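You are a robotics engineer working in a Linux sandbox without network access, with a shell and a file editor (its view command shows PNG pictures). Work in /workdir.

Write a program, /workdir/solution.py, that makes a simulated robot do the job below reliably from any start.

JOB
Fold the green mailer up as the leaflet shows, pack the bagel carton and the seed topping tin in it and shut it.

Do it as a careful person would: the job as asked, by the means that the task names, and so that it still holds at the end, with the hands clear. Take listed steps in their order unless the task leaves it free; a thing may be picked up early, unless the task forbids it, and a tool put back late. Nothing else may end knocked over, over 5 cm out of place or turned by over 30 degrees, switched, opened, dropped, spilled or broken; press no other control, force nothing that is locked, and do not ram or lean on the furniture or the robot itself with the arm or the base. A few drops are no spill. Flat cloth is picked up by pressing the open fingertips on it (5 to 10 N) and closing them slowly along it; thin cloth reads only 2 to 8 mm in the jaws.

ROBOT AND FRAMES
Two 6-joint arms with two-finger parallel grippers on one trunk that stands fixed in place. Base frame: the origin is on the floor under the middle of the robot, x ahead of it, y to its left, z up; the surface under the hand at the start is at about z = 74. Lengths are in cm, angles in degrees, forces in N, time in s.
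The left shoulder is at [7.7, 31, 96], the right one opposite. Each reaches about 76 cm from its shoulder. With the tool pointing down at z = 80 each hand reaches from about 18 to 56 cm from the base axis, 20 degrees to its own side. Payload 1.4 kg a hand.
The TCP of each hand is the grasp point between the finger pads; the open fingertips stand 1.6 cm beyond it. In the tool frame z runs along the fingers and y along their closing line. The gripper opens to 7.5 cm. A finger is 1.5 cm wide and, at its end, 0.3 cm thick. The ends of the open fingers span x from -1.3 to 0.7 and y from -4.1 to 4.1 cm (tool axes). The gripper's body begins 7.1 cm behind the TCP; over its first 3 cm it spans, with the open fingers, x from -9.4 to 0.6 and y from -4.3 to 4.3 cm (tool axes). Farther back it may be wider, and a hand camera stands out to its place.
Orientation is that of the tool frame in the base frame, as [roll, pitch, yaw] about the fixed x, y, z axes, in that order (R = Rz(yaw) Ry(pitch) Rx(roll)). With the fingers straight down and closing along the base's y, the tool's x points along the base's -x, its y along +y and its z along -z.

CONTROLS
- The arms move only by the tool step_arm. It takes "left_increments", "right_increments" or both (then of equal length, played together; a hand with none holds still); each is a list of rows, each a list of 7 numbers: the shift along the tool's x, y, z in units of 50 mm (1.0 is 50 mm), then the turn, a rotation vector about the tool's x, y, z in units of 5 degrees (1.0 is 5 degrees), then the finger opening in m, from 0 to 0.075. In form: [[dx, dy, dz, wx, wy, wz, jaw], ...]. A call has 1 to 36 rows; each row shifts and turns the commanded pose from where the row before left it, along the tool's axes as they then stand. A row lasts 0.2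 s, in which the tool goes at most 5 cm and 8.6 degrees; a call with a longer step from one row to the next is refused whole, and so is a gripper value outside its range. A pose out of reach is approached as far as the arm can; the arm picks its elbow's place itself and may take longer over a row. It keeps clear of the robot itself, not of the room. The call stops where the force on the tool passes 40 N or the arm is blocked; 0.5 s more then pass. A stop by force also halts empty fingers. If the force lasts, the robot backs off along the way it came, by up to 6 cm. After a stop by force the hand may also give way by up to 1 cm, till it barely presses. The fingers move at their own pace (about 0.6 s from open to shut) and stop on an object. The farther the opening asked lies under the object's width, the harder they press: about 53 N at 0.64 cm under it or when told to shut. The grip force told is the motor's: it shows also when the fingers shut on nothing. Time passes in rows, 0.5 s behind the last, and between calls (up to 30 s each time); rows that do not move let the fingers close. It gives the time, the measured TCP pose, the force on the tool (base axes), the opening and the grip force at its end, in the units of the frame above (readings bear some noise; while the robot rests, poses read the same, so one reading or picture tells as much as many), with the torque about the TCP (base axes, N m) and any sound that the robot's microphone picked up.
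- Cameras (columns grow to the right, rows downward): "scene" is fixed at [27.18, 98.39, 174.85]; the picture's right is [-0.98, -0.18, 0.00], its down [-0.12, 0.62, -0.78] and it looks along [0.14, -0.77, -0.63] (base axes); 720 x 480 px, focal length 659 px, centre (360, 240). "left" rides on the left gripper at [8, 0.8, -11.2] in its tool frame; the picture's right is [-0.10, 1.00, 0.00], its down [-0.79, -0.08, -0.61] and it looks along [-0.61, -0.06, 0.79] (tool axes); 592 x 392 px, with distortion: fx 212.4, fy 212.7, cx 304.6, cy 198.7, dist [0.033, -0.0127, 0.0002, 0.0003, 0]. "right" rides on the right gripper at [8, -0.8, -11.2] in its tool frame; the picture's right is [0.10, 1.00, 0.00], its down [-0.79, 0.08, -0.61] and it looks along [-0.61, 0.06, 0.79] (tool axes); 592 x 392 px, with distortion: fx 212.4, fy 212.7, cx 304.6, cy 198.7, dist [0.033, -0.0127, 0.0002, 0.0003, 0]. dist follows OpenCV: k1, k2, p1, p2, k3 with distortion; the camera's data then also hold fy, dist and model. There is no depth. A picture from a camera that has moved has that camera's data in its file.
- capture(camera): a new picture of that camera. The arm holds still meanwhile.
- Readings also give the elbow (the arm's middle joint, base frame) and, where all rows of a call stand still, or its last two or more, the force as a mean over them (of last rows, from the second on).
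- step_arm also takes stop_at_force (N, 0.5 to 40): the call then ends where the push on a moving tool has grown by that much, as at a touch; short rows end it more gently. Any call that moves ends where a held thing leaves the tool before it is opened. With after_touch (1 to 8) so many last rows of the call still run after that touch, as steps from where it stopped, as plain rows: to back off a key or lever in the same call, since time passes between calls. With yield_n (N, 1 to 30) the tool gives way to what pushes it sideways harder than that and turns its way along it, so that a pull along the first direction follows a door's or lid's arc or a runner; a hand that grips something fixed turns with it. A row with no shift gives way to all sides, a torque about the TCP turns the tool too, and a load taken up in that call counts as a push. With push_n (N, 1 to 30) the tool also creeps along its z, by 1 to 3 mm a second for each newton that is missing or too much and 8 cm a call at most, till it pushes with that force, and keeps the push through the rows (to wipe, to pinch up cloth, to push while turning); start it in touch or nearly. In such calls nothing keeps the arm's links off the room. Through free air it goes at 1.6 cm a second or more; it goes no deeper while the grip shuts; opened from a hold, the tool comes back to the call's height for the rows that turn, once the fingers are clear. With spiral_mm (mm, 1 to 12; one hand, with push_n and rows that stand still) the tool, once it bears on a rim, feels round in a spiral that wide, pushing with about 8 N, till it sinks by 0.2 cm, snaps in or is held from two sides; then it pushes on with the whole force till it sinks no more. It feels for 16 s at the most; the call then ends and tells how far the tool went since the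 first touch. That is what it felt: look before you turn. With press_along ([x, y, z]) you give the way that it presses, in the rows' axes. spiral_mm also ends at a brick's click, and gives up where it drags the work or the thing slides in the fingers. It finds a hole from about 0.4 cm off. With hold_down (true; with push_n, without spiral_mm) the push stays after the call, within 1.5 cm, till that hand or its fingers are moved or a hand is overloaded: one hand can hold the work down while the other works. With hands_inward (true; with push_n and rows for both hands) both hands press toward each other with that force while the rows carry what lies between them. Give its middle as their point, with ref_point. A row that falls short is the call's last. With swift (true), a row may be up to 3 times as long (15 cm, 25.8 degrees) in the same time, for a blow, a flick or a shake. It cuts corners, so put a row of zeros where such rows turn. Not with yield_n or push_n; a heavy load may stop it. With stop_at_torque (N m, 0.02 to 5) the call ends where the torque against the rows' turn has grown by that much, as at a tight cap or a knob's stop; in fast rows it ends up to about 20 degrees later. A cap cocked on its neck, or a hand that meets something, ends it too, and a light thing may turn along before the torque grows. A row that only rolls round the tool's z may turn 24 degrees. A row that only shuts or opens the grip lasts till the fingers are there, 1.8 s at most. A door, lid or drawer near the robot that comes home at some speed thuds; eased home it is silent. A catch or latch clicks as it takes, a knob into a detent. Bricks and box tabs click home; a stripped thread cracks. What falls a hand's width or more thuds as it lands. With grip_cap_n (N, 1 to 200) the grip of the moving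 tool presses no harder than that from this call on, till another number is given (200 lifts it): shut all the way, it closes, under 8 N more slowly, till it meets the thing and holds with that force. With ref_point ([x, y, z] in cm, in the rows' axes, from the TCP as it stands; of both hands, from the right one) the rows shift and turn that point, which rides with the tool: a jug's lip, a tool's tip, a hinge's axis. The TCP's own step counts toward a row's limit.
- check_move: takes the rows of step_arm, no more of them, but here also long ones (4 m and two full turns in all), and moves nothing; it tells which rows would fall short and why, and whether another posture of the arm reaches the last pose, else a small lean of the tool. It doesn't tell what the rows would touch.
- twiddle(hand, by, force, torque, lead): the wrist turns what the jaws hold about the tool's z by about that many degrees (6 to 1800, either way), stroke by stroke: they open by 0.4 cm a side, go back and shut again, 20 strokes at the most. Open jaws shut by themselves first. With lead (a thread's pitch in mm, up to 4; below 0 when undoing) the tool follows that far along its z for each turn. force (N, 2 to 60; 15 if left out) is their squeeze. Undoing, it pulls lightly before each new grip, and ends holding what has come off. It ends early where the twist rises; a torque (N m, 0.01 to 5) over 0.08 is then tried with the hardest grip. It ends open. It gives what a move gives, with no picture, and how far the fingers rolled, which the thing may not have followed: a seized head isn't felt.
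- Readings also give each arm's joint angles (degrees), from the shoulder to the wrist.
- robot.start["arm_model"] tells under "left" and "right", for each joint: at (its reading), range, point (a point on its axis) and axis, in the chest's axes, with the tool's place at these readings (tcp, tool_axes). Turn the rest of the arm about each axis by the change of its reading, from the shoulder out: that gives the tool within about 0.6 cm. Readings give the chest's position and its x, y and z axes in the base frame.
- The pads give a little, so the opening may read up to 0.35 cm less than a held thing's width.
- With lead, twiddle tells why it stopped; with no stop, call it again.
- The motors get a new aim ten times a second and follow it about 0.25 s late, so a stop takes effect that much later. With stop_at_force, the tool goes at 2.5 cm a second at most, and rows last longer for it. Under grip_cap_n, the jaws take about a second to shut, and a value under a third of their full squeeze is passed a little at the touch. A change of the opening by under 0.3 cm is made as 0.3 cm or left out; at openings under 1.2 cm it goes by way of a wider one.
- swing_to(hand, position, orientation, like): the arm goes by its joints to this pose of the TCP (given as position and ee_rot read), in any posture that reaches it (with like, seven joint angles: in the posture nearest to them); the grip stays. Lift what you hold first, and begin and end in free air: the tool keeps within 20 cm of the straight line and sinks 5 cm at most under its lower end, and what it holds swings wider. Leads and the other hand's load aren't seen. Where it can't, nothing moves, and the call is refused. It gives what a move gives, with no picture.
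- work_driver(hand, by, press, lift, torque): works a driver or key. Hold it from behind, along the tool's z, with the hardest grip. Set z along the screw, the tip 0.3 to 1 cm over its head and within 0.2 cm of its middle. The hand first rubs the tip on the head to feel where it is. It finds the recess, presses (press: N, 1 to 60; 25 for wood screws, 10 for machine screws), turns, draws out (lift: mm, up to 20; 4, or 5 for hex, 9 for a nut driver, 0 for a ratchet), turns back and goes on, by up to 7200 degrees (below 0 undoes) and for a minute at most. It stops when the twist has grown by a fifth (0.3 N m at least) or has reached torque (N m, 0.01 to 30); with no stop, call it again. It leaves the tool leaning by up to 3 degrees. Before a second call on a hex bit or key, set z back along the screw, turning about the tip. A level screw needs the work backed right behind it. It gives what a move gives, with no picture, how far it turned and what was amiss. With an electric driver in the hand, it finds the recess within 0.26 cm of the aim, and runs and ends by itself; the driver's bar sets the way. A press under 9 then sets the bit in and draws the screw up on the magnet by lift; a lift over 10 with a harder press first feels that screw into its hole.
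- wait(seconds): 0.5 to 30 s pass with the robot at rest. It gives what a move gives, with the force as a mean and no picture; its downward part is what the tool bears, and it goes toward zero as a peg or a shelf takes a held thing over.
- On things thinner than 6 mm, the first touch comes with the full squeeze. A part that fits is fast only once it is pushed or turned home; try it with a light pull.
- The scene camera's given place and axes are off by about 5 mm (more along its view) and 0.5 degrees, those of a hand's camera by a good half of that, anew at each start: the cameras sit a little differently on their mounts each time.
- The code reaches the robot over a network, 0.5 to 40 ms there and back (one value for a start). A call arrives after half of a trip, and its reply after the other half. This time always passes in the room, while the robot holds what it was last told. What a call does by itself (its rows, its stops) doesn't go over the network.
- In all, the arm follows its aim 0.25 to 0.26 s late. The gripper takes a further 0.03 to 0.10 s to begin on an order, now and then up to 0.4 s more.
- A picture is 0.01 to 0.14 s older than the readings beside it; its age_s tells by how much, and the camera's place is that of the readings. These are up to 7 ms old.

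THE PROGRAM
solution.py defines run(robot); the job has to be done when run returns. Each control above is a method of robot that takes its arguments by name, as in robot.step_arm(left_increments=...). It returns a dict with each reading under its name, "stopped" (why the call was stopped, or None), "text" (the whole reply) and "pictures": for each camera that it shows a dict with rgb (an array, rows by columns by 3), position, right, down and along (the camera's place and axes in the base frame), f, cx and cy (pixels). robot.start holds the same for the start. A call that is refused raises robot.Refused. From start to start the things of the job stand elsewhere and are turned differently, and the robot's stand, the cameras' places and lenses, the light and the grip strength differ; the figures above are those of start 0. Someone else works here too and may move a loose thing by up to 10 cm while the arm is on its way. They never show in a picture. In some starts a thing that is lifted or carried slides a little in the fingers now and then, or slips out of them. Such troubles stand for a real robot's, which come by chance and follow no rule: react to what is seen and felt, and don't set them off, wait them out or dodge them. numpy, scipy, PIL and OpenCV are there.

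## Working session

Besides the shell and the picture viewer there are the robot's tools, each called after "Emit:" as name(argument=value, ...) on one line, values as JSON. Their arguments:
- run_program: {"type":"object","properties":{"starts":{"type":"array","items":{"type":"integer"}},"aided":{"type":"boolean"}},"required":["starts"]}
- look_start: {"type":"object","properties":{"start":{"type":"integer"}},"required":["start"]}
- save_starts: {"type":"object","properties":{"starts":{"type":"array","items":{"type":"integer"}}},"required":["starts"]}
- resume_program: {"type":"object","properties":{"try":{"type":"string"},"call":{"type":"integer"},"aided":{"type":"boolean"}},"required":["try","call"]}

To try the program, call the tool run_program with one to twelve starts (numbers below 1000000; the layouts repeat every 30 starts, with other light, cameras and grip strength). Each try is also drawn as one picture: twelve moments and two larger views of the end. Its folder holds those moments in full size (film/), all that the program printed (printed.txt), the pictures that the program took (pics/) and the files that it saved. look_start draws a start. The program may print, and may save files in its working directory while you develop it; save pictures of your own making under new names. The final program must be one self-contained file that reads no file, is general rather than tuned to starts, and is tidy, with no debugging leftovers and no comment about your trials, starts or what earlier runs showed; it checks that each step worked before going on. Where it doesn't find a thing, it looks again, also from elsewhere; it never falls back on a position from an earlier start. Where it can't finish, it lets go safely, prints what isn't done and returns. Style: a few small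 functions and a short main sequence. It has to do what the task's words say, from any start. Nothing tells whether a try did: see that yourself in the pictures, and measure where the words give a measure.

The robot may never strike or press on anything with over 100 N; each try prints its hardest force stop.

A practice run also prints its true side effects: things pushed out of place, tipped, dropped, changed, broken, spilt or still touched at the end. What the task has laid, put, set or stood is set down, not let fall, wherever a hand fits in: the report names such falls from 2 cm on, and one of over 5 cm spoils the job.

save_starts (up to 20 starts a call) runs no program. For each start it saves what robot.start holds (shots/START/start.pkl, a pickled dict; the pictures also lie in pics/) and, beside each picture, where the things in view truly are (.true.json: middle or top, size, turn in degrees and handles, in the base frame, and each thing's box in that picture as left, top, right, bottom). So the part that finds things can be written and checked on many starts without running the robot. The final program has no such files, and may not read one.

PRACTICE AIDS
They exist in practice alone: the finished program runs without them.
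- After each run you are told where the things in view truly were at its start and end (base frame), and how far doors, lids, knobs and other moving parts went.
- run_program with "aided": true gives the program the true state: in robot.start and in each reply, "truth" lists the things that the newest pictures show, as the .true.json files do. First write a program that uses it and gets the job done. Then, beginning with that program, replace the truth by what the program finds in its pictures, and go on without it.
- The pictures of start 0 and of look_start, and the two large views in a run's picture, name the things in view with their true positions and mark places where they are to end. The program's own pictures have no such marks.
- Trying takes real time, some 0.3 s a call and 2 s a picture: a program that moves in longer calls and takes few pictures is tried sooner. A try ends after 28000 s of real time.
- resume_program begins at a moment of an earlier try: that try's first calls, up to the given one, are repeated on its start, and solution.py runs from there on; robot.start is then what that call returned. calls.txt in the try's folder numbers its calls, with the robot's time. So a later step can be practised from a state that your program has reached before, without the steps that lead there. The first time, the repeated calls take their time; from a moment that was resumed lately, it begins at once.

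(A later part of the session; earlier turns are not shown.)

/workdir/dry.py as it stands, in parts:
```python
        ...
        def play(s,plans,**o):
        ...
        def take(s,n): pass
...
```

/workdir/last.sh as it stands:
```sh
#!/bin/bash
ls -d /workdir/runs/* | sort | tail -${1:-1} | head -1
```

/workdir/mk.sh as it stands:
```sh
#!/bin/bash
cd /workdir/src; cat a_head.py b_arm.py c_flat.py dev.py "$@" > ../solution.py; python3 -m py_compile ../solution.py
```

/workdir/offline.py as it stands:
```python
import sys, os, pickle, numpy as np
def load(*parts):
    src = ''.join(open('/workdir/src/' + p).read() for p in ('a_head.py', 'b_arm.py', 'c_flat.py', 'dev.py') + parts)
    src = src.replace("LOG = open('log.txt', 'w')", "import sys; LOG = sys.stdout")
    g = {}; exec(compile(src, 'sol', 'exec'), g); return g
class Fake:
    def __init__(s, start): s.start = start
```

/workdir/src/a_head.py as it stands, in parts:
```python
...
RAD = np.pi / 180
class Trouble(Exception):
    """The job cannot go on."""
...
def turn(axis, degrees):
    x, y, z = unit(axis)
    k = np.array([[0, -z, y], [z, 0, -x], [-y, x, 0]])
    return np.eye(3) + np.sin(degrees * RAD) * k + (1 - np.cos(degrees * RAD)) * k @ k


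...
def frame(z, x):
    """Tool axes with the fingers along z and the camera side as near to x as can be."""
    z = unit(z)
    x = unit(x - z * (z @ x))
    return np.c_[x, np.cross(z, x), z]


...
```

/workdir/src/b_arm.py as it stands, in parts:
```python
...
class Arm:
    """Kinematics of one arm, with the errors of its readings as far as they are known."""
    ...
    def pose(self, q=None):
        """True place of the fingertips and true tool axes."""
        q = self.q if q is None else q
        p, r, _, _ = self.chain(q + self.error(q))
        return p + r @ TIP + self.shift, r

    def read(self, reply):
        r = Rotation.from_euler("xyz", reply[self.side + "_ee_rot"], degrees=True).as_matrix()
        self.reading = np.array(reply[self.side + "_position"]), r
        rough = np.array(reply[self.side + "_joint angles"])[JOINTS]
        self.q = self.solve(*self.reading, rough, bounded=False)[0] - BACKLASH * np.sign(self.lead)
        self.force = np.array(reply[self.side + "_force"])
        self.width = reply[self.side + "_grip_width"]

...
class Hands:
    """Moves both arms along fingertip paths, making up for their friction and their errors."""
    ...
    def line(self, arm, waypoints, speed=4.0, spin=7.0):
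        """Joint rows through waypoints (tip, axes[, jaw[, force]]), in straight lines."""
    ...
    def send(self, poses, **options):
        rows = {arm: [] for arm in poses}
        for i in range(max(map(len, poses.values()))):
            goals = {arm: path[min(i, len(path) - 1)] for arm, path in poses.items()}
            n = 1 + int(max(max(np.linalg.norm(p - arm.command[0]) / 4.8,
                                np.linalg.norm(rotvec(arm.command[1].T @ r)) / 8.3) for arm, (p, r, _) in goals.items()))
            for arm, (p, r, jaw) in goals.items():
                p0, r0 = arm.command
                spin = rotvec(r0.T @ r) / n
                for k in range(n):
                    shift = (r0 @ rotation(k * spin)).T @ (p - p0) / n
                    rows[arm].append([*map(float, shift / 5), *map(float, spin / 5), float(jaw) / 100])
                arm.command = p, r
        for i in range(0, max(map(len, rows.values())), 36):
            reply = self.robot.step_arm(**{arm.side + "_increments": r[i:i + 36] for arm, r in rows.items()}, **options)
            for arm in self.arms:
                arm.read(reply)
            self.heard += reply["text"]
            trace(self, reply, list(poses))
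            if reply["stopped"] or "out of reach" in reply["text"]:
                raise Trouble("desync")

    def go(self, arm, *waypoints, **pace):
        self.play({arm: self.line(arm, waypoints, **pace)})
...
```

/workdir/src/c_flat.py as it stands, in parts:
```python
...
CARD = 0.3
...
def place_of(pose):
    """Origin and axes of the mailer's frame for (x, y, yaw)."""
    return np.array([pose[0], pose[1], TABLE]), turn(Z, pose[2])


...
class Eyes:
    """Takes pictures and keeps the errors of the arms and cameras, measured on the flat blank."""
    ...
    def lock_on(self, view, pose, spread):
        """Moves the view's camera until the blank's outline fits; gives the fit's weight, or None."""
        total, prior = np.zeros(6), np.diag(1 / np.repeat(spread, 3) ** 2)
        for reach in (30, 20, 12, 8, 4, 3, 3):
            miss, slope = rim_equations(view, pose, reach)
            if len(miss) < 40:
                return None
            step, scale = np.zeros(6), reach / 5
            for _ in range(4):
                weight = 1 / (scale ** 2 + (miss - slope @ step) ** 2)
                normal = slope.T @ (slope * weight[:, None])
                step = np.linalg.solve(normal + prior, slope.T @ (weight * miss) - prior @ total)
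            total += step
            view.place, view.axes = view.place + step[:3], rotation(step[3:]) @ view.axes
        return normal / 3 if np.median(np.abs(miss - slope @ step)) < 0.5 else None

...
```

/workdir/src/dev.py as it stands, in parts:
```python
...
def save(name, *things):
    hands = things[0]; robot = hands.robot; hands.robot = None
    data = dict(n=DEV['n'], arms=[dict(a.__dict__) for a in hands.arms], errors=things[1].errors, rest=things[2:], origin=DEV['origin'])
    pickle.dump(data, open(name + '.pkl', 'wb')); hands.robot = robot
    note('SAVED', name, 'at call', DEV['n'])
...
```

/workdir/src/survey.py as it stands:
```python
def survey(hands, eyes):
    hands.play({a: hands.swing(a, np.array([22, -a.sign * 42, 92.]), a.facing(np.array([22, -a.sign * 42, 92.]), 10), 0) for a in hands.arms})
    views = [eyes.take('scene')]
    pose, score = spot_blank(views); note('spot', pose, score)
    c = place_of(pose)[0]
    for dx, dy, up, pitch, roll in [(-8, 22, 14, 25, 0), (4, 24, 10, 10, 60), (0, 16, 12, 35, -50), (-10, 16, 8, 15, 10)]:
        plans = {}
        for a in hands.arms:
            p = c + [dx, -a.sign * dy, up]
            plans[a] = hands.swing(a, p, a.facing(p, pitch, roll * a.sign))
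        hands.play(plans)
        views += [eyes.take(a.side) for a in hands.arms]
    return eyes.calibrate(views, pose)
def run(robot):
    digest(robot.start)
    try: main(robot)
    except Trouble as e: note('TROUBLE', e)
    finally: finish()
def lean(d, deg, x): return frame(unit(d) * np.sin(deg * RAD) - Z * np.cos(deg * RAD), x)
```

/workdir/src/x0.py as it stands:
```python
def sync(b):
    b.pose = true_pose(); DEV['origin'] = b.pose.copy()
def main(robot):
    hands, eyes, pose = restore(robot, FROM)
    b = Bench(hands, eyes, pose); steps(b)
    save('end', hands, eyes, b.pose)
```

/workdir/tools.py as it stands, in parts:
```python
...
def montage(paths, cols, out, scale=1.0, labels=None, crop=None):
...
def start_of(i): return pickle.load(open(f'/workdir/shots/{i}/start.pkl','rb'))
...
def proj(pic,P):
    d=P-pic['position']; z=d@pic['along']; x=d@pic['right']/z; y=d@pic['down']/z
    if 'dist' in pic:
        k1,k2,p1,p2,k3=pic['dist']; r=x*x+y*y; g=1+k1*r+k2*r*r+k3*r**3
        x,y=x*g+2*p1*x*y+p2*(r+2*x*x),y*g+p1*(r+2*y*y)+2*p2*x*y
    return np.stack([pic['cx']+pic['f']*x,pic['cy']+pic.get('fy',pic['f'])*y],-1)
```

```bash
cd /workdir && tail -n +3 $(./last.sh)/log.txt | cut -c1-200 
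```

```text
17 t24 L(-5.7 5.7 0.2) e(-0.1 -0.3 -0.1) F(1 -1 13) j7.0 M(37.5 -7.0 -91)  
18 t27 R(6.7 -9.6 8.3) e(0.2 -0.1 -0.3) F(2 0 1) j7.0 M(37.5 -7.0 -91)  
10 4 2 (6.51 -11.71 0.04)(6.58 -11.60 0.83) 5.5 (5.84 -9.65 1.30) 0.4
10 4 2 (6.46 -11.48 0.16)(5.81 -10.22 1.35) 0.5 (5.70 -9.78 1.41) 0.5
10 2.5 2 (6.67 -12.37 0.01)(6.26 -10.68 1.30) 1.0 (6.25 -10.53 1.32) 1.0
10 2.5 1 (6.53 -11.50 0.04)(6.46 -10.89 1.07) 0.5 (6.18 -10.54 1.19) 0.5
6 2.5 2 (6.41 -11.50 0.04)(6.34 -10.69 1.13) 0.9 (6.08 -10.29 1.31) 0.9
6 4 2 (6.33 -11.35 0.00)(6.36 -11.32 0.75) 7.7 (6.45 -11.25 0.77) 7.8
15 2.5 2 (6.67 -12.73 0.04)(5.96 -10.23 1.38) 0.1 (6.12 -10.29 1.30) 0.1
10 6 2 (6.46 -10.95 0.07)(5.21 -8.45 1.81) 1.1 (5.43 -8.43 1.52) 1.1
10 1.5 2 (6.55 -12.01 0.01)(6.21 -10.67 1.17) 1.1 (6.22 -10.66 1.21) 1.1
10 3 3 (6.23 -10.98 0.19)(5.57 -10.12 1.24) 1.2 (5.92 -10.11 1.21) 1.2
```

```bash
cd /workdir && python3 - <<'EOF'
s=open('src/b_arm.py').read()
s=s.replace("""            if reply["stopped"] or "out of reach" in reply["text"]:
                raise Trouble("desync")""","""            if reply["stopped"] or "out of reach" in reply["text"]:
                for arm in self.arms:
                    arm.command, arm.aim = arm.reading, arm.q.copy()
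                raise Trouble("stopped")""")
open('src/b_arm.py','w').write(s)
EOF
cat > src/e_moves.py <<'EOF'

# ---------------------------------------------------------------- moves in the mailer's frame

FRONT, BACK, SIDE, EAR, WALL = -5.65, 5.66, 9.32, 9.0, 6.3


def polar(radius, degrees):
    return radius * np.cos(degrees * RAD), radius * np.sin(degrees * RAD)


def raised(v, degrees):
    """The turn of the front or back wall about its crease."""
    return np.array([0, v, CARD / 2]), turn(X, np.sign(v) * degrees)


class Bench:
    """Fingertip moves in the mailer's frame, with u toward the moving arm's own side."""

    def __init__(self, hands, eyes, pose):
        self.hands, self.eyes, self.pose = hands, eyes, np.array(pose, float)

    def way(self, arm, at, lean=0, pitch=0, roll=0, jaw=0, finger=0, force=None, fold=None):
        """A waypoint.  The fingers point to the middle by lean and to the back by pitch; roll turns
        the camera from the front to the arm's side; finger 1 or -1 puts that one fingertip there;
        fold (a point and a turn) carries all this along with a panel."""
        origin, axes = place_of(self.pose)
        axes = axes * [arm.sign, 1, 1]
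        r = turn(Y, lean) @ turn(X, pitch) @ turn(Z, roll) @ frame(-Z, -Y)
        tip = np.array(at, float) - finger * jaw / 2 * r[:, 1]
        if fold:
            tip, r = fold[0] + fold[1] @ (tip - fold[0]), fold[1] @ r
        return origin + axes @ tip, axes @ r * [1, arm.sign, 1], jaw, None if force is None else axes @ force

    def rows(self, arm, points, speed=4.0, **style):
        """Joint rows through points, each (u, v, w) or (u, v, w, {changes of style from here on})."""
        ways = []
        for point in points:
            style.update(*point[3:])
            ways.append(self.way(arm, point[:3], **style))
        return self.hands.line(arm, ways, speed)

    def go(self, arm, *points, grip=None, **style):
        self.hands.play({arm: self.rows(arm, points, **style)}, **({"grip_cap_n": grip} if grip else {}))

    def press(self, arm, u, v, force=20, jaw=7, **style):
        """Holds the card down with both fingertips."""
        self.go(arm, (u, v, 3), (u, v, 1), (u, v, 0.1), *[(u, v, CARD, dict(force=-k * force * Z)) for k in (0.3, 0.6, 1)],
                jaw=jaw, **style)

    def rise(self, arm, by=6):
        p, r = arm.pose()
        self.hands.go(arm, (p, r), (p + Z, r), (p + by * Z, r))


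class Flap:
    """A panel that lies flat: a point on its hinge, the way it points (X or -Y) and its length."""

    def __init__(self, u, v, out, length, **style):
        self.hinge, self.out, self.length = np.array([u, v, 0.0]), out, length
        self.tilt, self.style = ("lean", dict(finger=-1)) if out[0] else ("pitch", dict(finger=1, roll=90))
        self.style.update(style)

    def at(self, angle, beyond=0, up=0, push=0, down=0, tilt=None, **style):
        ray = self.out * np.cos(angle * RAD) + Z * np.sin(angle * RAD)
        changes = dict(force=-push * ray - down * Z, **style, **({} if tilt is None else {self.tilt: tilt}))
        return (*(self.hinge + (self.length + beyond) * ray + up * Z), changes)


def peel(bench, arm, flap):
    """Lifts a flat panel by friction on its edge, far enough for it to stay ajar."""
    at = flap.at
    bench.go(arm, at(0, 1.2, 3, tilt=10), at(0, 1.0, 1), at(0, 0.9, 0.4), at(0, 0.8), at(0, 0.7, down=2), at(0, 0.3, push=1, down=2),
             at(0, push=2, down=2), at(0, push=4, down=2), at(0, push=4, down=1), jaw=7, **flap.style)
    bench.go(arm, at(2, push=4, tilt=10), at(7, push=4), at(15, push=4, tilt=6), at(25, push=4, tilt=0), at(35, push=3, tilt=-5),
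             at(42, push=3, tilt=-8), at(42, 1.0), at(30, 2.0, tilt=5), jaw=7, **flap.style)


def slip_under(flap, tilt, **style):
    at = flap.at
    return at(15, 2, tilt=tilt, **style), at(0, 1.5, 0.8), at(0, 1.0, 0.25), at(0, 0.3, 0.2), at(2, -0.1), at(8, -0.6), at(20, -1.0)


def crease(bench, arm, flap, tilt, to=171):
    """Gets under a panel that is ajar and presses it right over, so that it springs back to upright."""
    at = flap.at
    bench.go(arm, *slip_under(flap, tilt), *[at(angle, -1.4) for angle in (35, 55, 75, 95, 115, 135, 155)],
             at(to - 6, -1.4, 0.2), at(to, -1.4, 0.2), at(to, -1.4, 0.1), **flap.style)
    bench.go(arm, at(150, -1.4, tilt=tilt), at(120, -1.2), at(90, -0.8), at(70, 0), at(70, 3), **flap.style)


def lift_by_ear(bench, arm, ear):
    """Takes hold of the front wall's ear, which is ajar, and lifts the wall until it stays ajar too."""
    at, style = ear.at, dict(ear.style, pitch=15)
    bench.go(arm, *slip_under(ear, 45, jaw=3), at(35, -2, 0.1), at(45, -2.6), at(45, -2.6, jaw=1.5), at(45, -2.6, jaw=0),
             at(45, -2.6), at(45, -2.6), grip=15, **style)
    bench.go(arm, *[at(45, -2.6, tilt=45, fold=raised(FRONT, angle)) for angle in (10, 20, 30, 40, 48, 48)], **style)
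    bench.go(arm, at(45, -2.6, tilt=45, fold=raised(FRONT, 30)), at(45, -2.6, fold=raised(FRONT, 22)), at(45, -2.6, jaw=3, finger=0), at(45, -2.6),
             at(40, 2.5), grip=200, **style)


def crease_front_ear(bench, arm):
    """Sweeps the ear of the standing front wall round and pinches it flat against the wall."""
    def at(angle, radius=3.3, w=2.8, **style):
        u, v = polar(radius, angle)
        return EAR + u, FRONT + v, w, style
    style = dict(lean=42, roll=90, jaw=7.5, finger=-1)
    bench.go(arm, at(-50, w=9), at(-45), *[at(angle) for angle in range(-20, 141, 20)], **style)
    bench.go(arm, at(150, jaw=5), at(160, jaw=3), at(170, jaw=1.5), at(174, jaw=0.8), at(174), at(174), **style)
    bench.go(arm, at(160, jaw=3), at(130, jaw=6), at(90), at(60), at(60, w=9), **style)
EOF
cat > src/x1.py <<'EOF'
FROM = '/workdir/runs/018_start1/front.pkl'
def steps(b):
    hands = b.hands; L, R = hands.arms
    if hasattr(hands, 'log'): b.go(L, (5.5, 6, 5), lean=32, roll=90, jaw=7); b.press(L, 5.5, 6, 15, lean=32, roll=90)
    ear = Flap(EAR, -8.9, X, 4.95)
    b.go(R, (16, -8, 10), lean=10, jaw=7, finger=-1); b.eyes.take('right')
    peel(b, R, ear)
    lift_by_ear(b, R, ear)
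    front = Flap(4.5, FRONT, -Y, WALL, lean=20)
    b.go(R, (12, -14, 7), (4.5, -14, 5), lean=20, pitch=20, roll=90)
    crease(b, R, front, 20)
    if not hasattr(hands, 'log'): save('front', hands, b.eyes, b.pose)
    b.eyes.take('right')
    crease_front_ear(b, R)
    b.eyes.take('right')
EOF
python3 dry.py e_moves.py,x0.py,x1.py 38.4,-2,-91;./mk.sh e_moves.py survey.py x0.py x1.py
```

```text
 9 rows L(-5.5 6.0 5.0)(28 41 90 32 62 -59) | guard 19.6 body/body phys 18.6 low 8.7 lim 45 trunk 15 lid -6.2
 6 rows L(-5.5 6.0 0.3)(28 47 92 24 62 -59) | guard 20.5 body/body phys 19.6 low 3.8 lim 57 trunk 26 lid -6.2
 5 rows R(12.6 -8.0 10.6)(23 14 117 44 81 25) | guard 14.0 body/fing phys 10.6 low 14.4 lim 41 trunk 10 lid 4.0
10 rows R(10.5 -8.9 0.6)(27 28 126 21 81 29) | guard 8.9 body/body phys 7.4 low 4.4 lim 46 trunk 9 lid 4.5
 9 rows R(11.5 -8.9 3.8)(28 23 122 32 86 29) | guard 5.2 body/body phys 3.4 low 4.5 lim 43 trunk 9 lid 4.9
19 rows R(10.7 -8.9 1.7)(11 26 154 -30 52 28) | guard 11.9 body/body phys 10.5 low 2.1 lim 19 trunk -1 lid 5.1
11 rows R(10.7 -6.7 3.6)(7 49 106 46 44 24) | guard 11.8 body/fing phys 14.4 low 1.2 lim 23 trunk 1 lid 4.4
 9 rows R(14.7 -6.9 5.7)(0 27 129 24 47 16) | guard 12.0 body/fing phys 14.0 low 1.9 lim 39 trunk 9 lid 4.6
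19 rows R(4.5 -14.0 5.0)(62 7 145 1 99 -26) | guard 15.2 body/body phys 12.8 low 7.4 lim 16 trunk -2 lid 5.4
17 rows R(4.5 -0.8 0.9)(41 29 128 -5 89 -44) | guard 3.1 body/body phys 1.0 low 3.6 lim 26 trunk 2 lid 5.0
 5 rows R(4.5 -8.8 8.7)(52 6 135 11 95 -34) | guard 3.4 body/body phys 1.9 low 5.9 lim 36 trunk 6 lid 5.6
16 rows R(6.5 -7.3 2.8)(27 19 140 -2 54 -54) | guard 9.8 body/body phys 5.6 low 4.1 lim 20 trunk -1 lid 5.7
 6 rows R(5.7 -5.7 2.8)(27 22 135 -1 54 -54) | guard 8.2 body/body phys 5.5 low 4.1 lim 35 trunk 7 lid 6.7
 6 rows R(10.7 -5.8 9.0)(18 8 134 22 51 -65) | guard 8.6 body/body phys 5.6 low 4.1 lim 34 trunk 7 lid 5.7
```

```bash
cd /workdir && python3 - <<'EOF'
s=open('src/e_moves.py').read()
a=s.index("def lift_by_ear"); b=s.index("def crease_front_ear")
s=s[:a]+'''def lift_by_ear(bench, arm, ear):
    """Takes hold of the front wall's ear, which is ajar, and lifts the wall until it stays ajar too."""
    at, style = ear.at, dict(ear.style, pitch=5)
    bench.go(arm, *slip_under(ear, 32, jaw=3), at(35, -1.8), at(58, -2.4), at(58, -2.6, jaw=1.5), at(58, -2.6, jaw=0),
             at(58, -2.6), at(58, -2.6), grip=15, **style)
    bench.go(arm, *[at(58, -2.6, tilt=32, fold=raised(FRONT, angle)) for angle in (10, 20, 30, 40, 46, 46)], **style)
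    bench.go(arm, at(58, -2.6, tilt=32, fold=raised(FRONT, 30)), at(50, -2.6, fold=raised(FRONT, 20)), at(45, -2.6, jaw=3, finger=0),
             at(45, -2.6), at(45, 2.5), grip=200, **style)


'''+s[b:]
s=s.replace("style = dict(lean=42, roll=90, jaw=7.5, finger=-1)","style = dict(lean=35, pitch=-5, roll=90, jaw=7.5, finger=-1)")
open('src/e_moves.py','w').write(s)
s=open('src/x1.py').read()
s=s.replace("    if hasattr(hands, 'log'): b.go(L, (5.5, 6, 5), lean=32, roll=90, jaw=7); b.press(L, 5.5, 6, 15, lean=32, roll=90)","    b.go(L, (5.5, 6, 2), (5.5, 8, 3), lean=32, roll=90, jaw=7); b.press(L, 5.5, 8, 15, lean=32, roll=90)")
s=s.replace("Flap(4.5, FRONT, -Y, WALL, lean=20)","Flap(5, FRONT, -Y, WALL, lean=18)").replace("(12, -14, 7), (4.5, -14, 5), lean=20, pitch=20","(12, -13.5, 7), (5, -13.5, 5), lean=18, pitch=10").replace("crease(b, R, front, 20)","crease(b, R, front, 14)")
open('src/x1.py','w').write(s)
EOF
python3 dry.py e_moves.py,x0.py,x1.py 36,0,-90 | cut -c1-120;python3 dry.py e_moves.py,x0.py,x1.py 41,0,-90 | cut -c1-120; ./mk.sh e_moves.py survey.py x0.py x1.py
```

```text
10 rows L(-5.5 8.0 3.0)(26 41 96 27 61 -60) | guard 20.8 body/body phys 19.8 low 5.7 lim 46 trunk 13 lid -8.2
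 6 rows L(-5.5 8.0 0.3)(26 44 97 23 61 -60) | guard 20.8 body/body phys 19.8 low 3.8 lim 56 trunk 25 lid -8.2
 5 rows R(12.6 -8.0 10.6)(28 12 120 43 81 29) | guard 14.4 body/body phys 11.1 low 14.4 lim 42 trunk 7 lid 4.0
10 rows R(10.5 -8.9 0.6)(33 27 128 20 82 33) | guard 9.3 body/body phys 7.6 low 4.4 lim 44 trunk 6 lid 4.5
 9 rows R(11.5 -8.9 3.8)(33 22 125 31 86 34) | guard 5.9 body/body phys 3.8 low 4.5 lim 43 trunk 6 lid 4.9
16 rows R(10.2 -8.9 2.0)(23 21 144 -3 63 28) | guard 12.7 body/body phys 11.0 low 3.2 lim 27 trunk 3 lid 5.0
10 rows R(10.2 -6.6 3.8)(15 56 92 63 49 18) | guard 11.7 body/fing phys 12.1 low 0.9 lim 23 trunk 6 lid -1.6
 9 rows R(14.3 -7.0 6.1)(11 29 120 38 56 16) | guard 12.0 body/fing phys 12.2 low 1.7 lim 31 trunk 10 lid -1.7
17 rows R(5.0 -13.5 5.0)(61 10 138 11 90 -28) | guard 13.7 body/body phys 11.4 low 7.8 lim 24 trunk 2 lid 2.3
17 rows R(5.0 -0.8 0.9)(44 30 123 4 87 -43) | guard 4.2 body/body phys 1.2 low 4.0 lim 30 trunk 2 lid 4.0
 5 rows R(5.0 -8.8 8.7)(55 8 131 19 92 -33) | guard 4.5 body/body phys 2.5 low 6.3 lim 41 trunk 6 lid 4.6
15 rows R(6.7 -7.3 3.1)(34 20 134 9 58 -52) | guard 9.9 body/body phys 5.2 low 6.0 lim 25 trunk 2 lid 5.0
 6 rows R(5.7 -5.7 2.8)(34 23 129 11 58 -53) | guard 8.1 body/body phys 5.2 low 5.8 lim 42 trunk 10 lid 5.8
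 6 rows R(10.8 -5.8 9.2)(26 9 128 30 56 -62) | guard 8.5 body/body phys 5.2 low 5.9 lim 39 trunk 9 lid 4.9
10 rows L(-5.5 8.0 3.0)(23 50 79 37 61 -63) | guard 20.8 body/body phys 19.8 low 5.7 lim 45 trunk 18 lid -8.2
 6 rows L(-5.5 8.0 0.3)(23 53 80 32 61 -63) | guard 20.8 body/body phys 19.8 low 3.8 lim 49 trunk 30 lid -8.2
 5 rows R(12.6 -8.0 10.6)(24 21 108 47 81 25) | guard 14.4 body/body phys 11.1 low 14.4 lim 39 trunk 12 lid 4.0
10 rows R(10.5 -8.9 0.6)(28 33 116 26 81 29) | guard 9.4 body/body phys 7.6 low 4.4 lim 47 trunk 11 lid 4.5
 9 rows R(11.5 -8.9 3.8)(29 29 113 35 86 29) | guard 6.0 body/body phys 3.8 low 4.5 lim 39 trunk 11 lid 4.9
16 rows R(10.2 -8.9 2.0)(19 27 132 4 62 25) | guard 12.7 body/body phys 11.0 low 3.2 lim 40 trunk 9 lid 5.0
10 rows R(10.2 -6.6 3.8)(13 65 73 75 50 16) | guard 11.5 body/fing phys 12.1 low 0.9 lim 11 trunk 11 lid -1.6
 9 rows R(14.3 -7.0 6.1)(9 37 105 46 56 14) | guard 11.8 body/fing phys 12.2 low 1.7 lim 20 trunk 15 lid -1.7
17 rows R(5.0 -13.5 5.0)(52 15 131 13 87 -35) | guard 13.7 body/body phys 11.4 low 7.8 lim 32 trunk 5 lid 2.3
17 rows R(5.0 -0.8 0.9)(39 35 113 10 85 -48) | guard 4.3 body/body phys 1.2 low 4.0 lim 37 trunk 6 lid 4.0
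 5 rows R(5.0 -8.8 8.7)(48 14 123 20 89 -40) | guard 4.5 body/body phys 2.5 low 6.3 lim 49 trunk 11 lid 4.6
15 rows R(6.7 -7.3 3.1)(30 27 122 17 57 -58) | guard 9.9 body/body phys 5.2 low 6.0 lim 36 trunk 8 lid 5.0
 6 rows R(5.7 -5.7 2.8)(30 30 117 19 57 -58) | guard 8.1 body/body phys 5.2 low 5.8 lim 53 trunk 16 lid 5.8
 6 rows R(10.8 -5.8 9.2)(22 19 116 36 56 -67) | guard 8.5 body/body phys 5.2 low 5.9 lim 49 trunk 15 lid 4.9
```

Emit:
resume_program(try="018_start1", call=28, aided=true)

```text
start 1: the program ran to its end; ended at 81 s after 17 calls; force stops 0; side effects: post box is still touched; picture: runs/026_start1/film.png
truly, at the start (base frame, cm): green mailer middle [37.5, -7.0, 74.1], turned -91.0 degrees; bagel carton middle [49.2, 28.5, 75.1], turned 33.0 degrees; green mailer inside top [37.9, -7.0, 74.3], turned -91.0 degrees; seed topping tin middle [47.7, -26.5, 74.8], turned -11.0 degrees; green mailer right inner wall middle [37.3, -26.4, 74.1], turned to 0.0 degrees (shut 90.0, open 0.0); green mailer right wall top middle [37.3, -23.0, 74.1], turned to 0.0 degrees (shut 90.0, open 0.0); green mailer right front ear middle [28.7, -18.4, 74.1], turned to -0.0 degrees (shut 90.0, open 0.0); green mailer left inner wall middle [37.7, 12.4, 74.1], turned to 0.0 degrees (shut 90.0, open 0.0); green mailer right outer wall middle [37.3, -19.5, 74.1], turned to -0.0 degrees (shut 90.0, open 0.0); green mailer left wall top middle [37.7, 9.0, 74.1], turned to 0.0 degrees (shut 90.0, open 0.0); green mailer right back ear middle [46.0, -18.6, 74.1], turned to 0.0 degrees (shut 90.0, open 0.0)
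truly, at the end (base frame, cm): green mailer middle [41.7, -2.2, 74.1], turned -73.0 degrees; bagel carton middle [49.2, 28.5, 75.1], turned 33.0 degrees; green mailer inside top [42.1, -2.1, 74.3], turned -73.0 degrees; seed topping tin middle [48.2, -26.8, 74.8], turned -19.0 degrees; green mailer back wall middle [50.1, 0.4, 74.2], turned to 0.0 degrees (shut 90.0, open 0.0); green mailer left back ear middle [46.6, 11.3, 74.2], turned to 0.0 degrees (shut 90.0, open 0.0); green mailer right front ear middle [37.1, -15.2, 76.2], turned to 29.2 degrees (shut 90.0, open 0.0); green mailer left outer wall middle [38.1, 9.8, 74.2], turned to 0.1 degrees (shut 90.0, open 0.0); green mailer left lid wing middle [55.4, 13.0, 74.2], turned to 0.0 degrees (shut 90.0, open 0.0); green mailer lid middle [58.4, 2.9, 74.2], turned to -0.0 degrees (shut 90.0, open 0.0); green mailer left wall top middle [37.0, 13.1, 74.2], turned to -0.0 degrees (shut 90.0, open 0.0); green mailer front wall middle [33.4, -4.7, 75.1], turned to 17.1 degrees (shut 90.0, open 0.0); green mailer left inner wall middle [36.0, 16.4, 74.2], turned to -0.0 degrees (shut 90.0, open 0.0); green mailer right outer wall middle [45.3, -14.1, 74.2], turned to 0.0 degrees (shut 90.0, open 0.0); green mailer right back ear middle [53.3, -10.7, 74.2], turned to 0.1 degrees (shut 90.0, open 0.0); green mailer left front ear middle [30.2, 6.3, 75.0], turned to 0.0 degrees (shut 90.0, open 0.0)
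truly, parts that move: green mailer right inner wall turns from 90 (shut) to 0 (open) degrees: 0 at the start, 0 to 0 on the way, -0 at the end; green mailer right wall top turns from 90 (shut) to 0 (open) degrees: 0 at the start, 0 to 0 on the way, -0 at the end; green mailer right front ear turns from 90 (shut) to 0 (open) degrees: -0 at the start, -0 to 57.9 on the way, 29.2 at the end; green mailer left inner wall turns from 90 (shut) to 0 (open) degrees: 0 at the start, 0 to 0 on the way, -0 at the end; green mailer right outer wall turns from 90 (shut) to 0 (open) degrees: -0 at the start, -0 to -0 on the way, 0 at the end; green mailer left wall top turns from 90 (shut) to 0 (open) degrees: 0 at the start, 0 to 0 on the way, -0 at the end; green mailer right back ear turns from 90 (shut) to 0 (open) degrees: 0 at the start, 0 to 0.1 on the way, 0.1 at the end; green mailer left back ear turns from 90 (shut) to 0 (open) degrees: 0 at the start, 0 to 0 on the way, 0 at the end
```

```bash
cd /workdir && cat $(./last.sh)/log.txt | cut -c1-200 
```

```text
29 t46 L(-5.4 8.1 3.2) e(0.1 0.1 0.2) F(-1 -2 0) j7.0 M(38.3 -1.9 -91)  
30 t47 L(-5.7 7.8 0.1) e(-0.2 -0.2 -0.2) F(2 2 15) j7.0 M(38.3 -1.9 -91)  
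31 t51 R(12.7 -8.4 10.1) e(0.1 -0.4 -0.5) F(-3 5 -1) j7.0 M(38.3 -1.9 -91)  
33 t53 R(10.4 -8.9 0.6) e(-0.1 0.0 0.0) F(5 -2 2) j7.0 M(38.3 -1.9 -91)  
34 t56 R(11.5 -8.8 3.7) e(-0.0 0.1 -0.1) F(-4 3 -1) j7.0 M(38.3 -1.9 -91) rfe=10  
35 t59 R(10.4 -9.2 1.7) e(0.2 -0.3 -0.3) F(0 -1 1) j1.4 M(38.3 -1.9 -91) rfe=45  
36 t62 R(10.1 -7.0 4.1) e(-0.1 -0.4 0.3) F(-1 -11 4) j0.2 M(38.3 -1.9 -91) fw=42 rfe=58  
37 t64 R(14.1 -6.9 6.0) e(-0.2 0.1 -0.1) F(-1 -0 -3) j2.9 M(38.3 -1.9 -91) fw=18 rfe=29  
38 t68 R(5.0 -13.5 4.9) e(-0.0 0.0 -0.1) F(5 -2 2) j0.0 M(38.3 -1.9 -91) fw=18 rfe=29  
39 t72 R(8.6 -6.7 0.0) e(3.6 -5.9 -0.8) F(8 -14 15) j0.0 M(41.7 -2.2 -73) fw=11 rfe=29  
40 t74 R(5.1 -8.8 8.6) e(0.1 0.1 -0.1) F(1 2 -5) j0.0 M(41.7 -2.2 -73) fw=17 rfe=29  
SAVED front at call 40
42 t77 R(6.8 -7.5 2.9) e(0.1 -0.2 -0.2) F(-0 4 -1) j7.5 M(41.7 -2.2 -73) fw=17 rfe=29  
43 t79 R(5.8 -6.0 2.8) e(0.1 -0.2 -0.0) F(2 -3 1) j0.8 M(41.7 -2.2 -73) fw=17 rfe=29  
44 t81 R(10.8 -5.7 9.2) e(-0.0 0.1 0.0) F(-2 -2 -4) j6.0 M(41.7 -2.2 -73) fw=17 rfe=29  
SAVED end at call 45
```

```bash
cd /workdir && cat > film.py <<'EOF'
import sys,subprocess
from tools import *
# film.py run first last [scale] : crops of the scene film round the mailer
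run=sys.argv[1] if sys.argv[1]!='-' else subprocess.getoutput('./last.sh'); f=sorted(glob.glob(run+'/film/*.png'))[int(sys.argv[2]):int(sys.argv[3])]
st=int(run.split('start')[1]); import os
pic=start_of(st%30)['pictures']['scene']; c=proj(pic,np.array([40,0,80.])); d=np.linalg.norm(pic['position']-[40,0,80]); h=int(pic['f']*32/d)
im=cv2.imread(f[0]); k=im.shape[1]/720
crop=[int(k*x) for x in (max(0,c[0]-h),max(0,c[1]-h),c[0]+h,c[1]+h*0.8)]
montage([ (255*(cv2.imread(p)/255.)**0.7).astype(np.uint8) for p in f],4 if len(f)>6 else 3,'tmp/m.png',(380 if len(f)>6 else 480)/(2*h*k),[os.path.basename(p) for p in f],crop)
EOF
python3 film.py - 5 11; ls $(./last.sh)/film
```

```text
00_43s.png
01_51s.png
02_51s.png
03_59s.png
04_59s.png
05_68s.png
06_68s.png
07_74s.png
08_74s.png
09_79s.png
10_79s.png
11_81s.png
```

View /workdir/tmp/m.png

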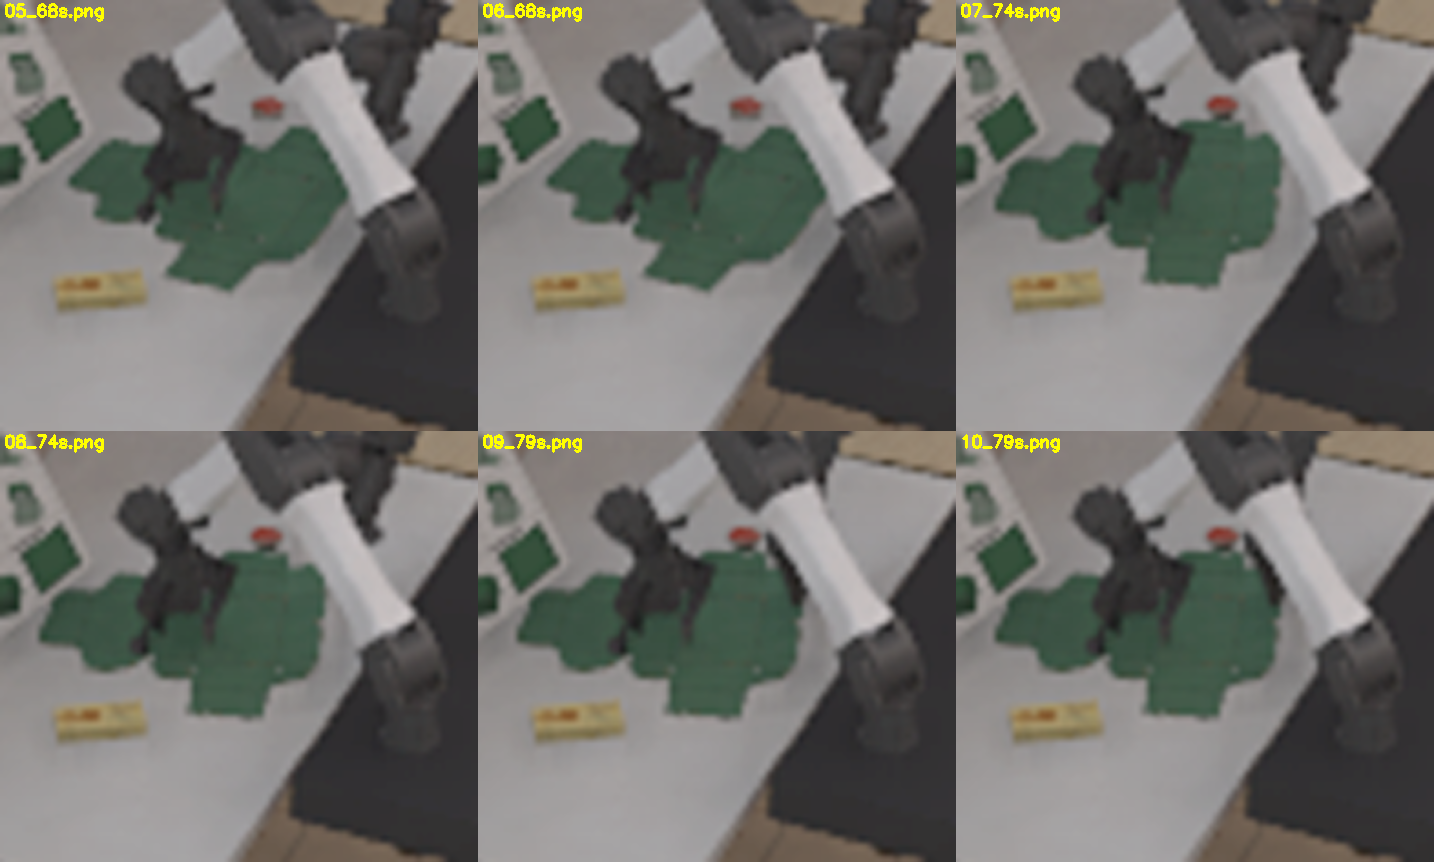

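```bash
cd /workdir && cat > src/dev.py <<'EOF'


import pickle, time, os, io, copy
np.set_printoptions(precision=2, suppress=True, linewidth=250)
LOG = open('log.txt', 'w')
DEV = dict(n=0, truth={}, origin=None, views=[], dyn=[], states={}, bench=None, slow=False, fresh=set(), last='')
def note(*a): print(*a, file=LOG, flush=True)
def digest(reply):
    if 'truth' not in reply: return ''
    o = []
    for t in reply['truth']:
        DEV['truth'][t['name']] = t
        if t['name'] == 'green mailer':
            o.insert(0, 'M(%.1f %.1f %.0f%s)' % (*t['centre'][:2], t['yaw'], ' tilt%d' % t['tilt'] if t['tilt'] else ''))
        elif abs(t.get('now', 0)) > 1.4: o.append(''.join(w[0] for w in t['name'].split()[2:]) + '=%.0f' % t['now'])
    o = o[:1] + sorted(o[1:]); s = ' '.join(x for x in o if x not in DEV['fresh']); DEV['fresh'] = set(o)
    return s
def local(p):
    pose = DEV['origin'] if DEV['bench'] is None else DEV['bench'].pose
    if pose is None: return p
    o, r = place_of(pose); return (p - o) @ r
def fmt(a, d=1): return '(' + ' '.join('%.*f' % (d, x) for x in a) + ')'
def snapshot():
    b = DEV['bench']
    if b is not None and b.eyes is not None and hasattr(b.eyes, 'errors'):
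        DEV['states'][DEV['n']] = copy.deepcopy(dict(arms=[a.__dict__ for a in b.hands.arms], errors=b.eyes.errors,
                                                     bench={k: v for k, v in b.__dict__.items() if k not in ('hands', 'eyes')}))
def trace(hands, reply, arms):
    DEV['n'] += 1
    s = ''
    for a in arms:
        p = a.pose()[0]; e = local(p) - local(a.pose(a.aim)[0])
        s += f" {a.side[0].upper()}{fmt(local(p))} e{fmt(e)} F{fmt(local(a.force) - local(0 * X), 0)} j{a.width:.1f}"
    extra = [l for l in reply['text'].split('\n') if not l.startswith(('time_s', 'left_', 'right_', 'chest', 'left joints', 'right joints', 'stops so far', 'stopped'))]
    note(DEV['n'], s, digest(reply), reply['stopped'] or '', extra or '')
    snapshot()
def keep(view):
    DEV['n'] += 1
    DEV['views'].append(dict(n=DEV['n'], name=view.name, picture=view.picture, place=view.place, axes=view.axes, truth=dict(DEV['truth'])))
    snapshot()
def true_pose():
    m = DEV['truth']['green mailer']; return np.array([*m['centre'][:2], m['yaw']])
def restore(robot, run, n):
    """bench as it was after call n of a run"""
    if isinstance(n, str):
        data = pickle.load(open(f'/workdir/runs/{run}/{n}.pkl', 'rb')); data['bench'] = dict(pose=data['rest'][0]); n = data['n']
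    else: data = pickle.load(open(f'/workdir/runs/{run}/dev.pkl', 'rb'))['states'][n]
    hands = Hands.__new__(Hands); hands.robot = robot; hands.heard = ''; arms = []
    for d in data['arms']:
        a = Arm.__new__(Arm); a.__dict__.update(d); arms.append(a)
    hands.left, hands.right = hands.arms = tuple(arms)
    eyes = Eyes(hands); eyes.errors = data['errors']; DEV['n'] = n; note(digest(robot.start))
    b = DEV['bench'] = Bench(hands, eyes, data['bench']['pose']); b.__dict__.update(data['bench']); snapshot()
    return b
def finish():
    pickle.dump(dict(views=DEV['views'], states=DEV['states']), open('dev.pkl', 'wb'))
def ang(n): return DEV['truth'].get('green mailer ' + n, {}).get('now')
def fin(arm, finger):
    p, r = arm.pose(); return local(p + finger * arm.width / 2 * r[:, 1] * arm.sign)
def slow(b, on=True):
    def go(arm, *points, **style):
        for p in points:
            Bench.go(b, arm, p, **style); style.update(*p[3:])
    if on: DEV['go'] = go
    else: DEV.pop('go', None)
def sync(b): b.pose = true_pose()
EOF
python3 - <<'EOF'
s=open('/workdir/src/e_moves.py').read()
s=s.replace("""    def go(self, arm, *points, grip=None, **style):
""","""    def go(self, arm, *points, grip=None, **style):
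        if len(points) > 1 and 'go' in DEV: return DEV['go'](arm, *points, grip=grip, **style)  # dev
""")
open('/workdir/src/e_moves.py','w').write(s)
EOF
cat > src/x0.py <<'EOF'
def main(robot): steps(restore(robot, *FROM))
def dry(b): return hasattr(b.hands, 'log')
EOF
cat > src/x1.py <<'EOF'
FROM = '018_start1', 'front'
def steps(b):
    hands = b.hands; L, R = hands.arms
    b.go(L, (5.5, 6, 2), (5.5, 8, 3), lean=32, roll=90, jaw=7); b.press(L, 5.5, 8, 15, lean=32, roll=90)
    ear = Flap(EAR, -8.9, X, 4.95)
    b.go(R, (16, -8, 10), lean=10, jaw=7, finger=-1); b.eyes.take('right')
    peel(b, R, ear)
    lift_by_ear(b, R, ear)
    front = Flap(5, FRONT, -Y, WALL, lean=18)
    b.go(R, (12, -13.5, 7), (5, -13.5, 5), lean=18, pitch=10, roll=90)
    slow(b); at = front.at
    b.go(R, *slip_under(front, 14), *[at(angle, -1.4) for angle in (35, 55, 75)], **front.style)
EOF
./mk.sh e_moves.py survey.py x0.py x1.py
```

```text
(no output)
```

Emit:
resume_program(try="018_start1", call=28, aided=true)

```text
start 1: the program ran to its end; ended at 75 s after 20 calls; force stops 0; side effects: post box is still touched; post box back is still touched; picture: runs/027_start1/film.png
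truly, at the start (base frame, cm): green mailer middle [37.5, -7.0, 74.1], turned -91.0 degrees; bagel carton middle [49.2, 28.5, 75.1], turned 33.0 degrees; green mailer inside top [37.9, -7.0, 74.3], turned -91.0 degrees; seed topping tin middle [47.7, -26.5, 74.8], turned -11.0 degrees; green mailer right inner wall middle [37.3, -26.4, 74.1], turned to 0.0 degrees (shut 90.0, open 0.0); green mailer right wall top middle [37.3, -23.0, 74.1], turned to 0.0 degrees (shut 90.0, open 0.0); green mailer right front ear middle [28.7, -18.4, 74.1], turned to -0.0 degrees (shut 90.0, open 0.0); green mailer left inner wall middle [37.7, 12.4, 74.1], turned to 0.0 degrees (shut 90.0, open 0.0); green mailer right outer wall middle [37.3, -19.5, 74.1], turned to -0.0 degrees (shut 90.0, open 0.0); green mailer left wall top middle [37.7, 9.0, 74.1], turned to 0.0 degrees (shut 90.0, open 0.0); green mailer right back ear middle [46.0, -18.6, 74.1], turned to 0.0 degrees (shut 90.0, open 0.0)
truly, at the end (base frame, cm): green mailer middle [38.3, -1.9, 74.1], turned -91.0 degrees; bagel carton middle [49.2, 28.5, 75.1], turned 33.0 degrees; green mailer inside top [38.7, -1.9, 74.3], turned -91.0 degrees; seed topping tin middle [47.7, -26.5, 74.8], turned -11.0 degrees; green mailer left back ear middle [47.2, 9.4, 74.2], turned to 0.0 degrees (shut 90.0, open 0.0); green mailer back wall middle [47.1, -2.1, 74.1], turned to -0.0 degrees (shut 90.0, open 0.0); green mailer right front ear middle [29.3, -13.2, 74.4], turned to 4.8 degrees (shut 90.0, open 0.0); green mailer front wall middle [29.5, -1.7, 74.2], turned to -0.0 degrees (shut 90.0, open 0.0); green mailer left outer wall middle [38.5, 10.6, 74.2], turned to 0.0 degrees (shut 90.0, open 0.0); green mailer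 left lid wing middle [56.0, 8.3, 74.2], turned to 0.0 degrees (shut 90.0, open 0.0); green mailer lid middle [55.7, -2.3, 74.1], turned to 0.0 degrees (shut 90.0, open 0.0); green mailer right outer wall middle [38.0, -14.4, 74.2], turned to -0.0 degrees (shut 90.0, open 0.0); green mailer left wall top middle [38.6, 14.1, 74.2], turned to -0.0 degrees (shut 90.0, open 0.0); green mailer right wall top middle [37.9, -17.9, 74.1], turned to 0.0 degrees (shut 90.0, open 0.0); green mailer left inner wall middle [38.7, 17.5, 74.2], turned to -0.0 degrees (shut 90.0, open 0.0); green mailer right inner wall middle [37.8, -21.3, 74.2], turned to 0.0 degrees (shut 90.0, open 0.0)
truly, parts that move: green mailer right inner wall turns from 90 (shut) to 0 (open) degrees: 0 at the start, 0 to 0 on the way, 0 at the end; green mailer right wall top turns from 90 (shut) to 0 (open) degrees: 0 at the start, 0 to 0 on the way, 0 at the end; green mailer right front ear turns from 90 (shut) to 0 (open) degrees: -0 at the start, -0 to 4.8 on the way, 4.8 at the end; green mailer left inner wall turns from 90 (shut) to 0 (open) degrees: 0 at the start, 0 to 0 on the way, -0 at the end; green mailer right outer wall turns from 90 (shut) to 0 (open) degrees: -0 at the start, -0 to -0 on the way, -0 at the end; green mailer left wall top turns from 90 (shut) to 0 (open) degrees: 0 at the start, 0 to 0 on the way, -0 at the end; green mailer right back ear turns from 90 (shut) to 0 (open) degrees: 0 at the start, 0 to 0 on the way, 0 at the end; green mailer left back ear turns from 90 (shut) to 0 (open) degrees: 0 at the start, 0 to 0 on the way, 0 at the end
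```

```bash
cd /workdir && tail -n +6 $(./last.sh)/log.txt | cut -c1-200 
```

```text
34  R(11.5 -8.9 3.6) e(-0.0 -0.0 -0.2) F(-4 3 -1) j7.0 rfe=4  
35  R(10.2 -9.1 1.8) e(-0.1 -0.2 -0.2) F(0 -4 2) j1.6 rfe=5  
36  R(10.3 -6.6 3.8) e(0.0 0.0 0.1) F(1 -4 1) j0.0   
37  R(14.1 -7.0 6.0) e(-0.2 -0.0 -0.1) F(-1 3 -3) j3.0   
38  R(5.0 -13.5 4.8) e(0.0 0.0 -0.2) F(6 -2 0) j0.0   
39  R(5.2 -13.7 2.1) e(0.1 0.0 -0.1) F(1 2 4) j0.0   
40  R(5.1 -13.5 0.7) e(0.1 -0.1 -0.1) F(-1 -1 3) j0.0   
41  R(5.2 -13.1 0.2) e(0.2 -0.2 -0.0) F(4 -5 6) j0.0   
42  R(5.2 -13.1 0.2) e(0.2 -0.8 0.0) F(4 -7 7) j0.0   
43  R(5.2 -13.1 0.2) e(0.2 -1.2 -0.0) F(3 -9 9) j0.0   
44  R(4.9 -11.4 0.8) e(-0.1 -0.1 0.0) F(-0 1 -3) j0.0   
45  R(4.8 -10.7 1.9) e(-0.2 -0.0 0.1) F(-1 -2 -3) j0.0   
46  R(4.9 -9.7 2.9) e(-0.1 -0.0 0.1) F(-0 -2 -5) j0.0   
47  R(4.9 -8.4 4.1) e(-0.1 0.1 0.0) F(-1 -0 -5) j0.0   
48  R(4.9 -6.9 4.8) e(-0.1 -0.0 0.1) F(3 -5 0) j0.0   
```

```bash
cd /workdir && python3 - <<'EOF'
s=open('/workdir/src/e_moves.py').read()
s=s.replace("""    return at(15, 2, tilt=tilt, **style), at(0, 1.5, 0.8), at(0, 1.0, 0.25), at(0, 0.3, 0.2), at(2, -0.1), at(8, -0.6), at(20, -1.0)""",
"""    low = flap.gap / 2
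    return (at(15, 2, tilt=tilt, **style), at(0, 1.3, low + 0.6), at(0, 0.8, low), at(0, 0.2, low), at(1, -0.2, low),
            at(8, -0.6, low / 2), at(20, -1.0))""")
s=s.replace("def __init__(self, u, v, out, length, **style):","def __init__(self, u, v, out, length, gap=0.8, **style):").replace("self.hinge, self.out, self.length = np.array([u, v, 0.0]), out, length","self.hinge, self.out, self.length, self.gap = np.array([u, v, 0.0]), out, length, gap")
open('/workdir/src/e_moves.py','w').write(s)
s=open('/workdir/src/x1.py').read()
s=s.replace("    peel(b, R, ear)\n","    for _ in range(4):\n        peel(b, R, ear)\n        if ang('right front ear') > 8: break\n").replace("WALL, lean=18)","WALL, 1.8, lean=18)")
open('/workdir/src/x1.py','w').write(s)
EOF
./mk.sh e_moves.py survey.py x0.py x1.py
```

```text
(no output)
```

Emit:
resume_program(try="018_start1", call=28, aided=true)

```text
start 1: the program ran to its end; ended at 76 s after 20 calls; force stops 0; side effects: post box is still touched; post box front is still touched; picture: runs/028_start1/film.png
truly, at the start (base frame, cm): green mailer middle [37.5, -7.0, 74.1], turned -91.0 degrees; bagel carton middle [49.2, 28.5, 75.1], turned 33.0 degrees; green mailer inside top [37.9, -7.0, 74.3], turned -91.0 degrees; seed topping tin middle [47.7, -26.5, 74.8], turned -11.0 degrees; green mailer right inner wall middle [37.3, -26.4, 74.1], turned to 0.0 degrees (shut 90.0, open 0.0); green mailer right wall top middle [37.3, -23.0, 74.1], turned to 0.0 degrees (shut 90.0, open 0.0); green mailer right front ear middle [28.7, -18.4, 74.1], turned to -0.0 degrees (shut 90.0, open 0.0); green mailer left inner wall middle [37.7, 12.4, 74.1], turned to 0.0 degrees (shut 90.0, open 0.0);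 green mailer right outer wall middle [37.3, -19.5, 74.1], turned to -0.0 degrees (shut 90.0, open 0.0); green mailer left wall top middle [37.7, 9.0, 74.1], turned to 0.0 degrees (shut 90.0, open 0.0); green mailer right back ear middle [46.0, -18.6, 74.1], turned to 0.0 degrees (shut 90.0, open 0.0)
truly, at the end (base frame, cm): green mailer middle [39.2, -2.4, 74.4], turned -86.0 degrees; bagel carton middle [49.2, 28.5, 75.1], turned 33.0 degrees; green mailer inside top [39.6, -2.3, 74.5], turned -86.0 degrees; seed topping tin middle [47.7, -26.5, 74.8], turned -11.0 degrees; green mailer left back ear middle [46.9, 9.7, 74.2], turned to 0.0 degrees (shut 90.0, open 0.0); green mailer back wall middle [48.0, -1.7, 74.2], turned to 2.4 degrees (shut 90.0, open 0.0); green mailer right front ear middle [32.8, -14.1, 77.4], turned to 29.4 degrees (shut 90.0, open 0.0); green mailer front wall middle [31.1, -3.0, 76.5], turned to 35.1 degrees (shut 90.0, open 0.0); green mailer left outer wall middle [38.2, 10.1, 74.4], turned to 0.5 degrees (shut 90.0, open 0.0); green mailer left lid wing middle [55.8, 9.4, 74.2], turned to 0.0 degrees (shut 90.0, open 0.0); green mailer lid middle [56.6, -1.1, 74.2], turned to 0.0 degrees (shut 90.0, open 0.0); green mailer left wall top middle [38.0, 13.6, 74.4], turned to -0.0 degrees (shut 90.0, open 0.0); green mailer right outer wall middle [40.1, -14.8, 74.4], turned to 0.1 degrees (shut 90.0, open 0.0); green mailer left inner wall middle [37.7, 17.0, 74.5], turned to -0.0 degrees (shut 90.0, open 0.0); green mailer right wall top middle [40.4, -18.3, 74.4], turned to -0.0 degrees (shut 90.0, open 0.0); green mailer left front ear middle [30.3, 8.5, 76.5], turned to 0.0 degrees (shut 90.0, open 0.0)
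truly, parts that move: green mailer right inner wall turns from 90 (shut) to 0 (open) degrees: 0 at the start, 0 to 0 on the way, -0 at the end; green mailer right wall top turns from 90 (shut) to 0 (open) degrees: 0 at the start, 0 to 0 on the way, -0 at the end; green mailer right front ear turns from 90 (shut) to 0 (open) degrees: -0 at the start, -0 to 57.8 on the way, 29.4 at the end; green mailer left inner wall turns from 90 (shut) to 0 (open) degrees: 0 at the start, 0 to 0 on the way, -0 at the end; green mailer right outer wall turns from 90 (shut) to 0 (open) degrees: -0 at the start, -0 to 0.1 on the way, 0.1 at the end; green mailer left wall top turns from 90 (shut) to 0 (open) degrees: 0 at the start, 0 to 0 on the way, -0 at the end; green mailer right back ear turns from 90 (shut) to 0 (open) degrees: 0 at the start, 0 to 0 on the way, 0 at the end; green mailer left back ear turns from 90 (shut) to 0 (open) degrees: 0 at the start, 0 to 0 on the way, 0 at the end
```

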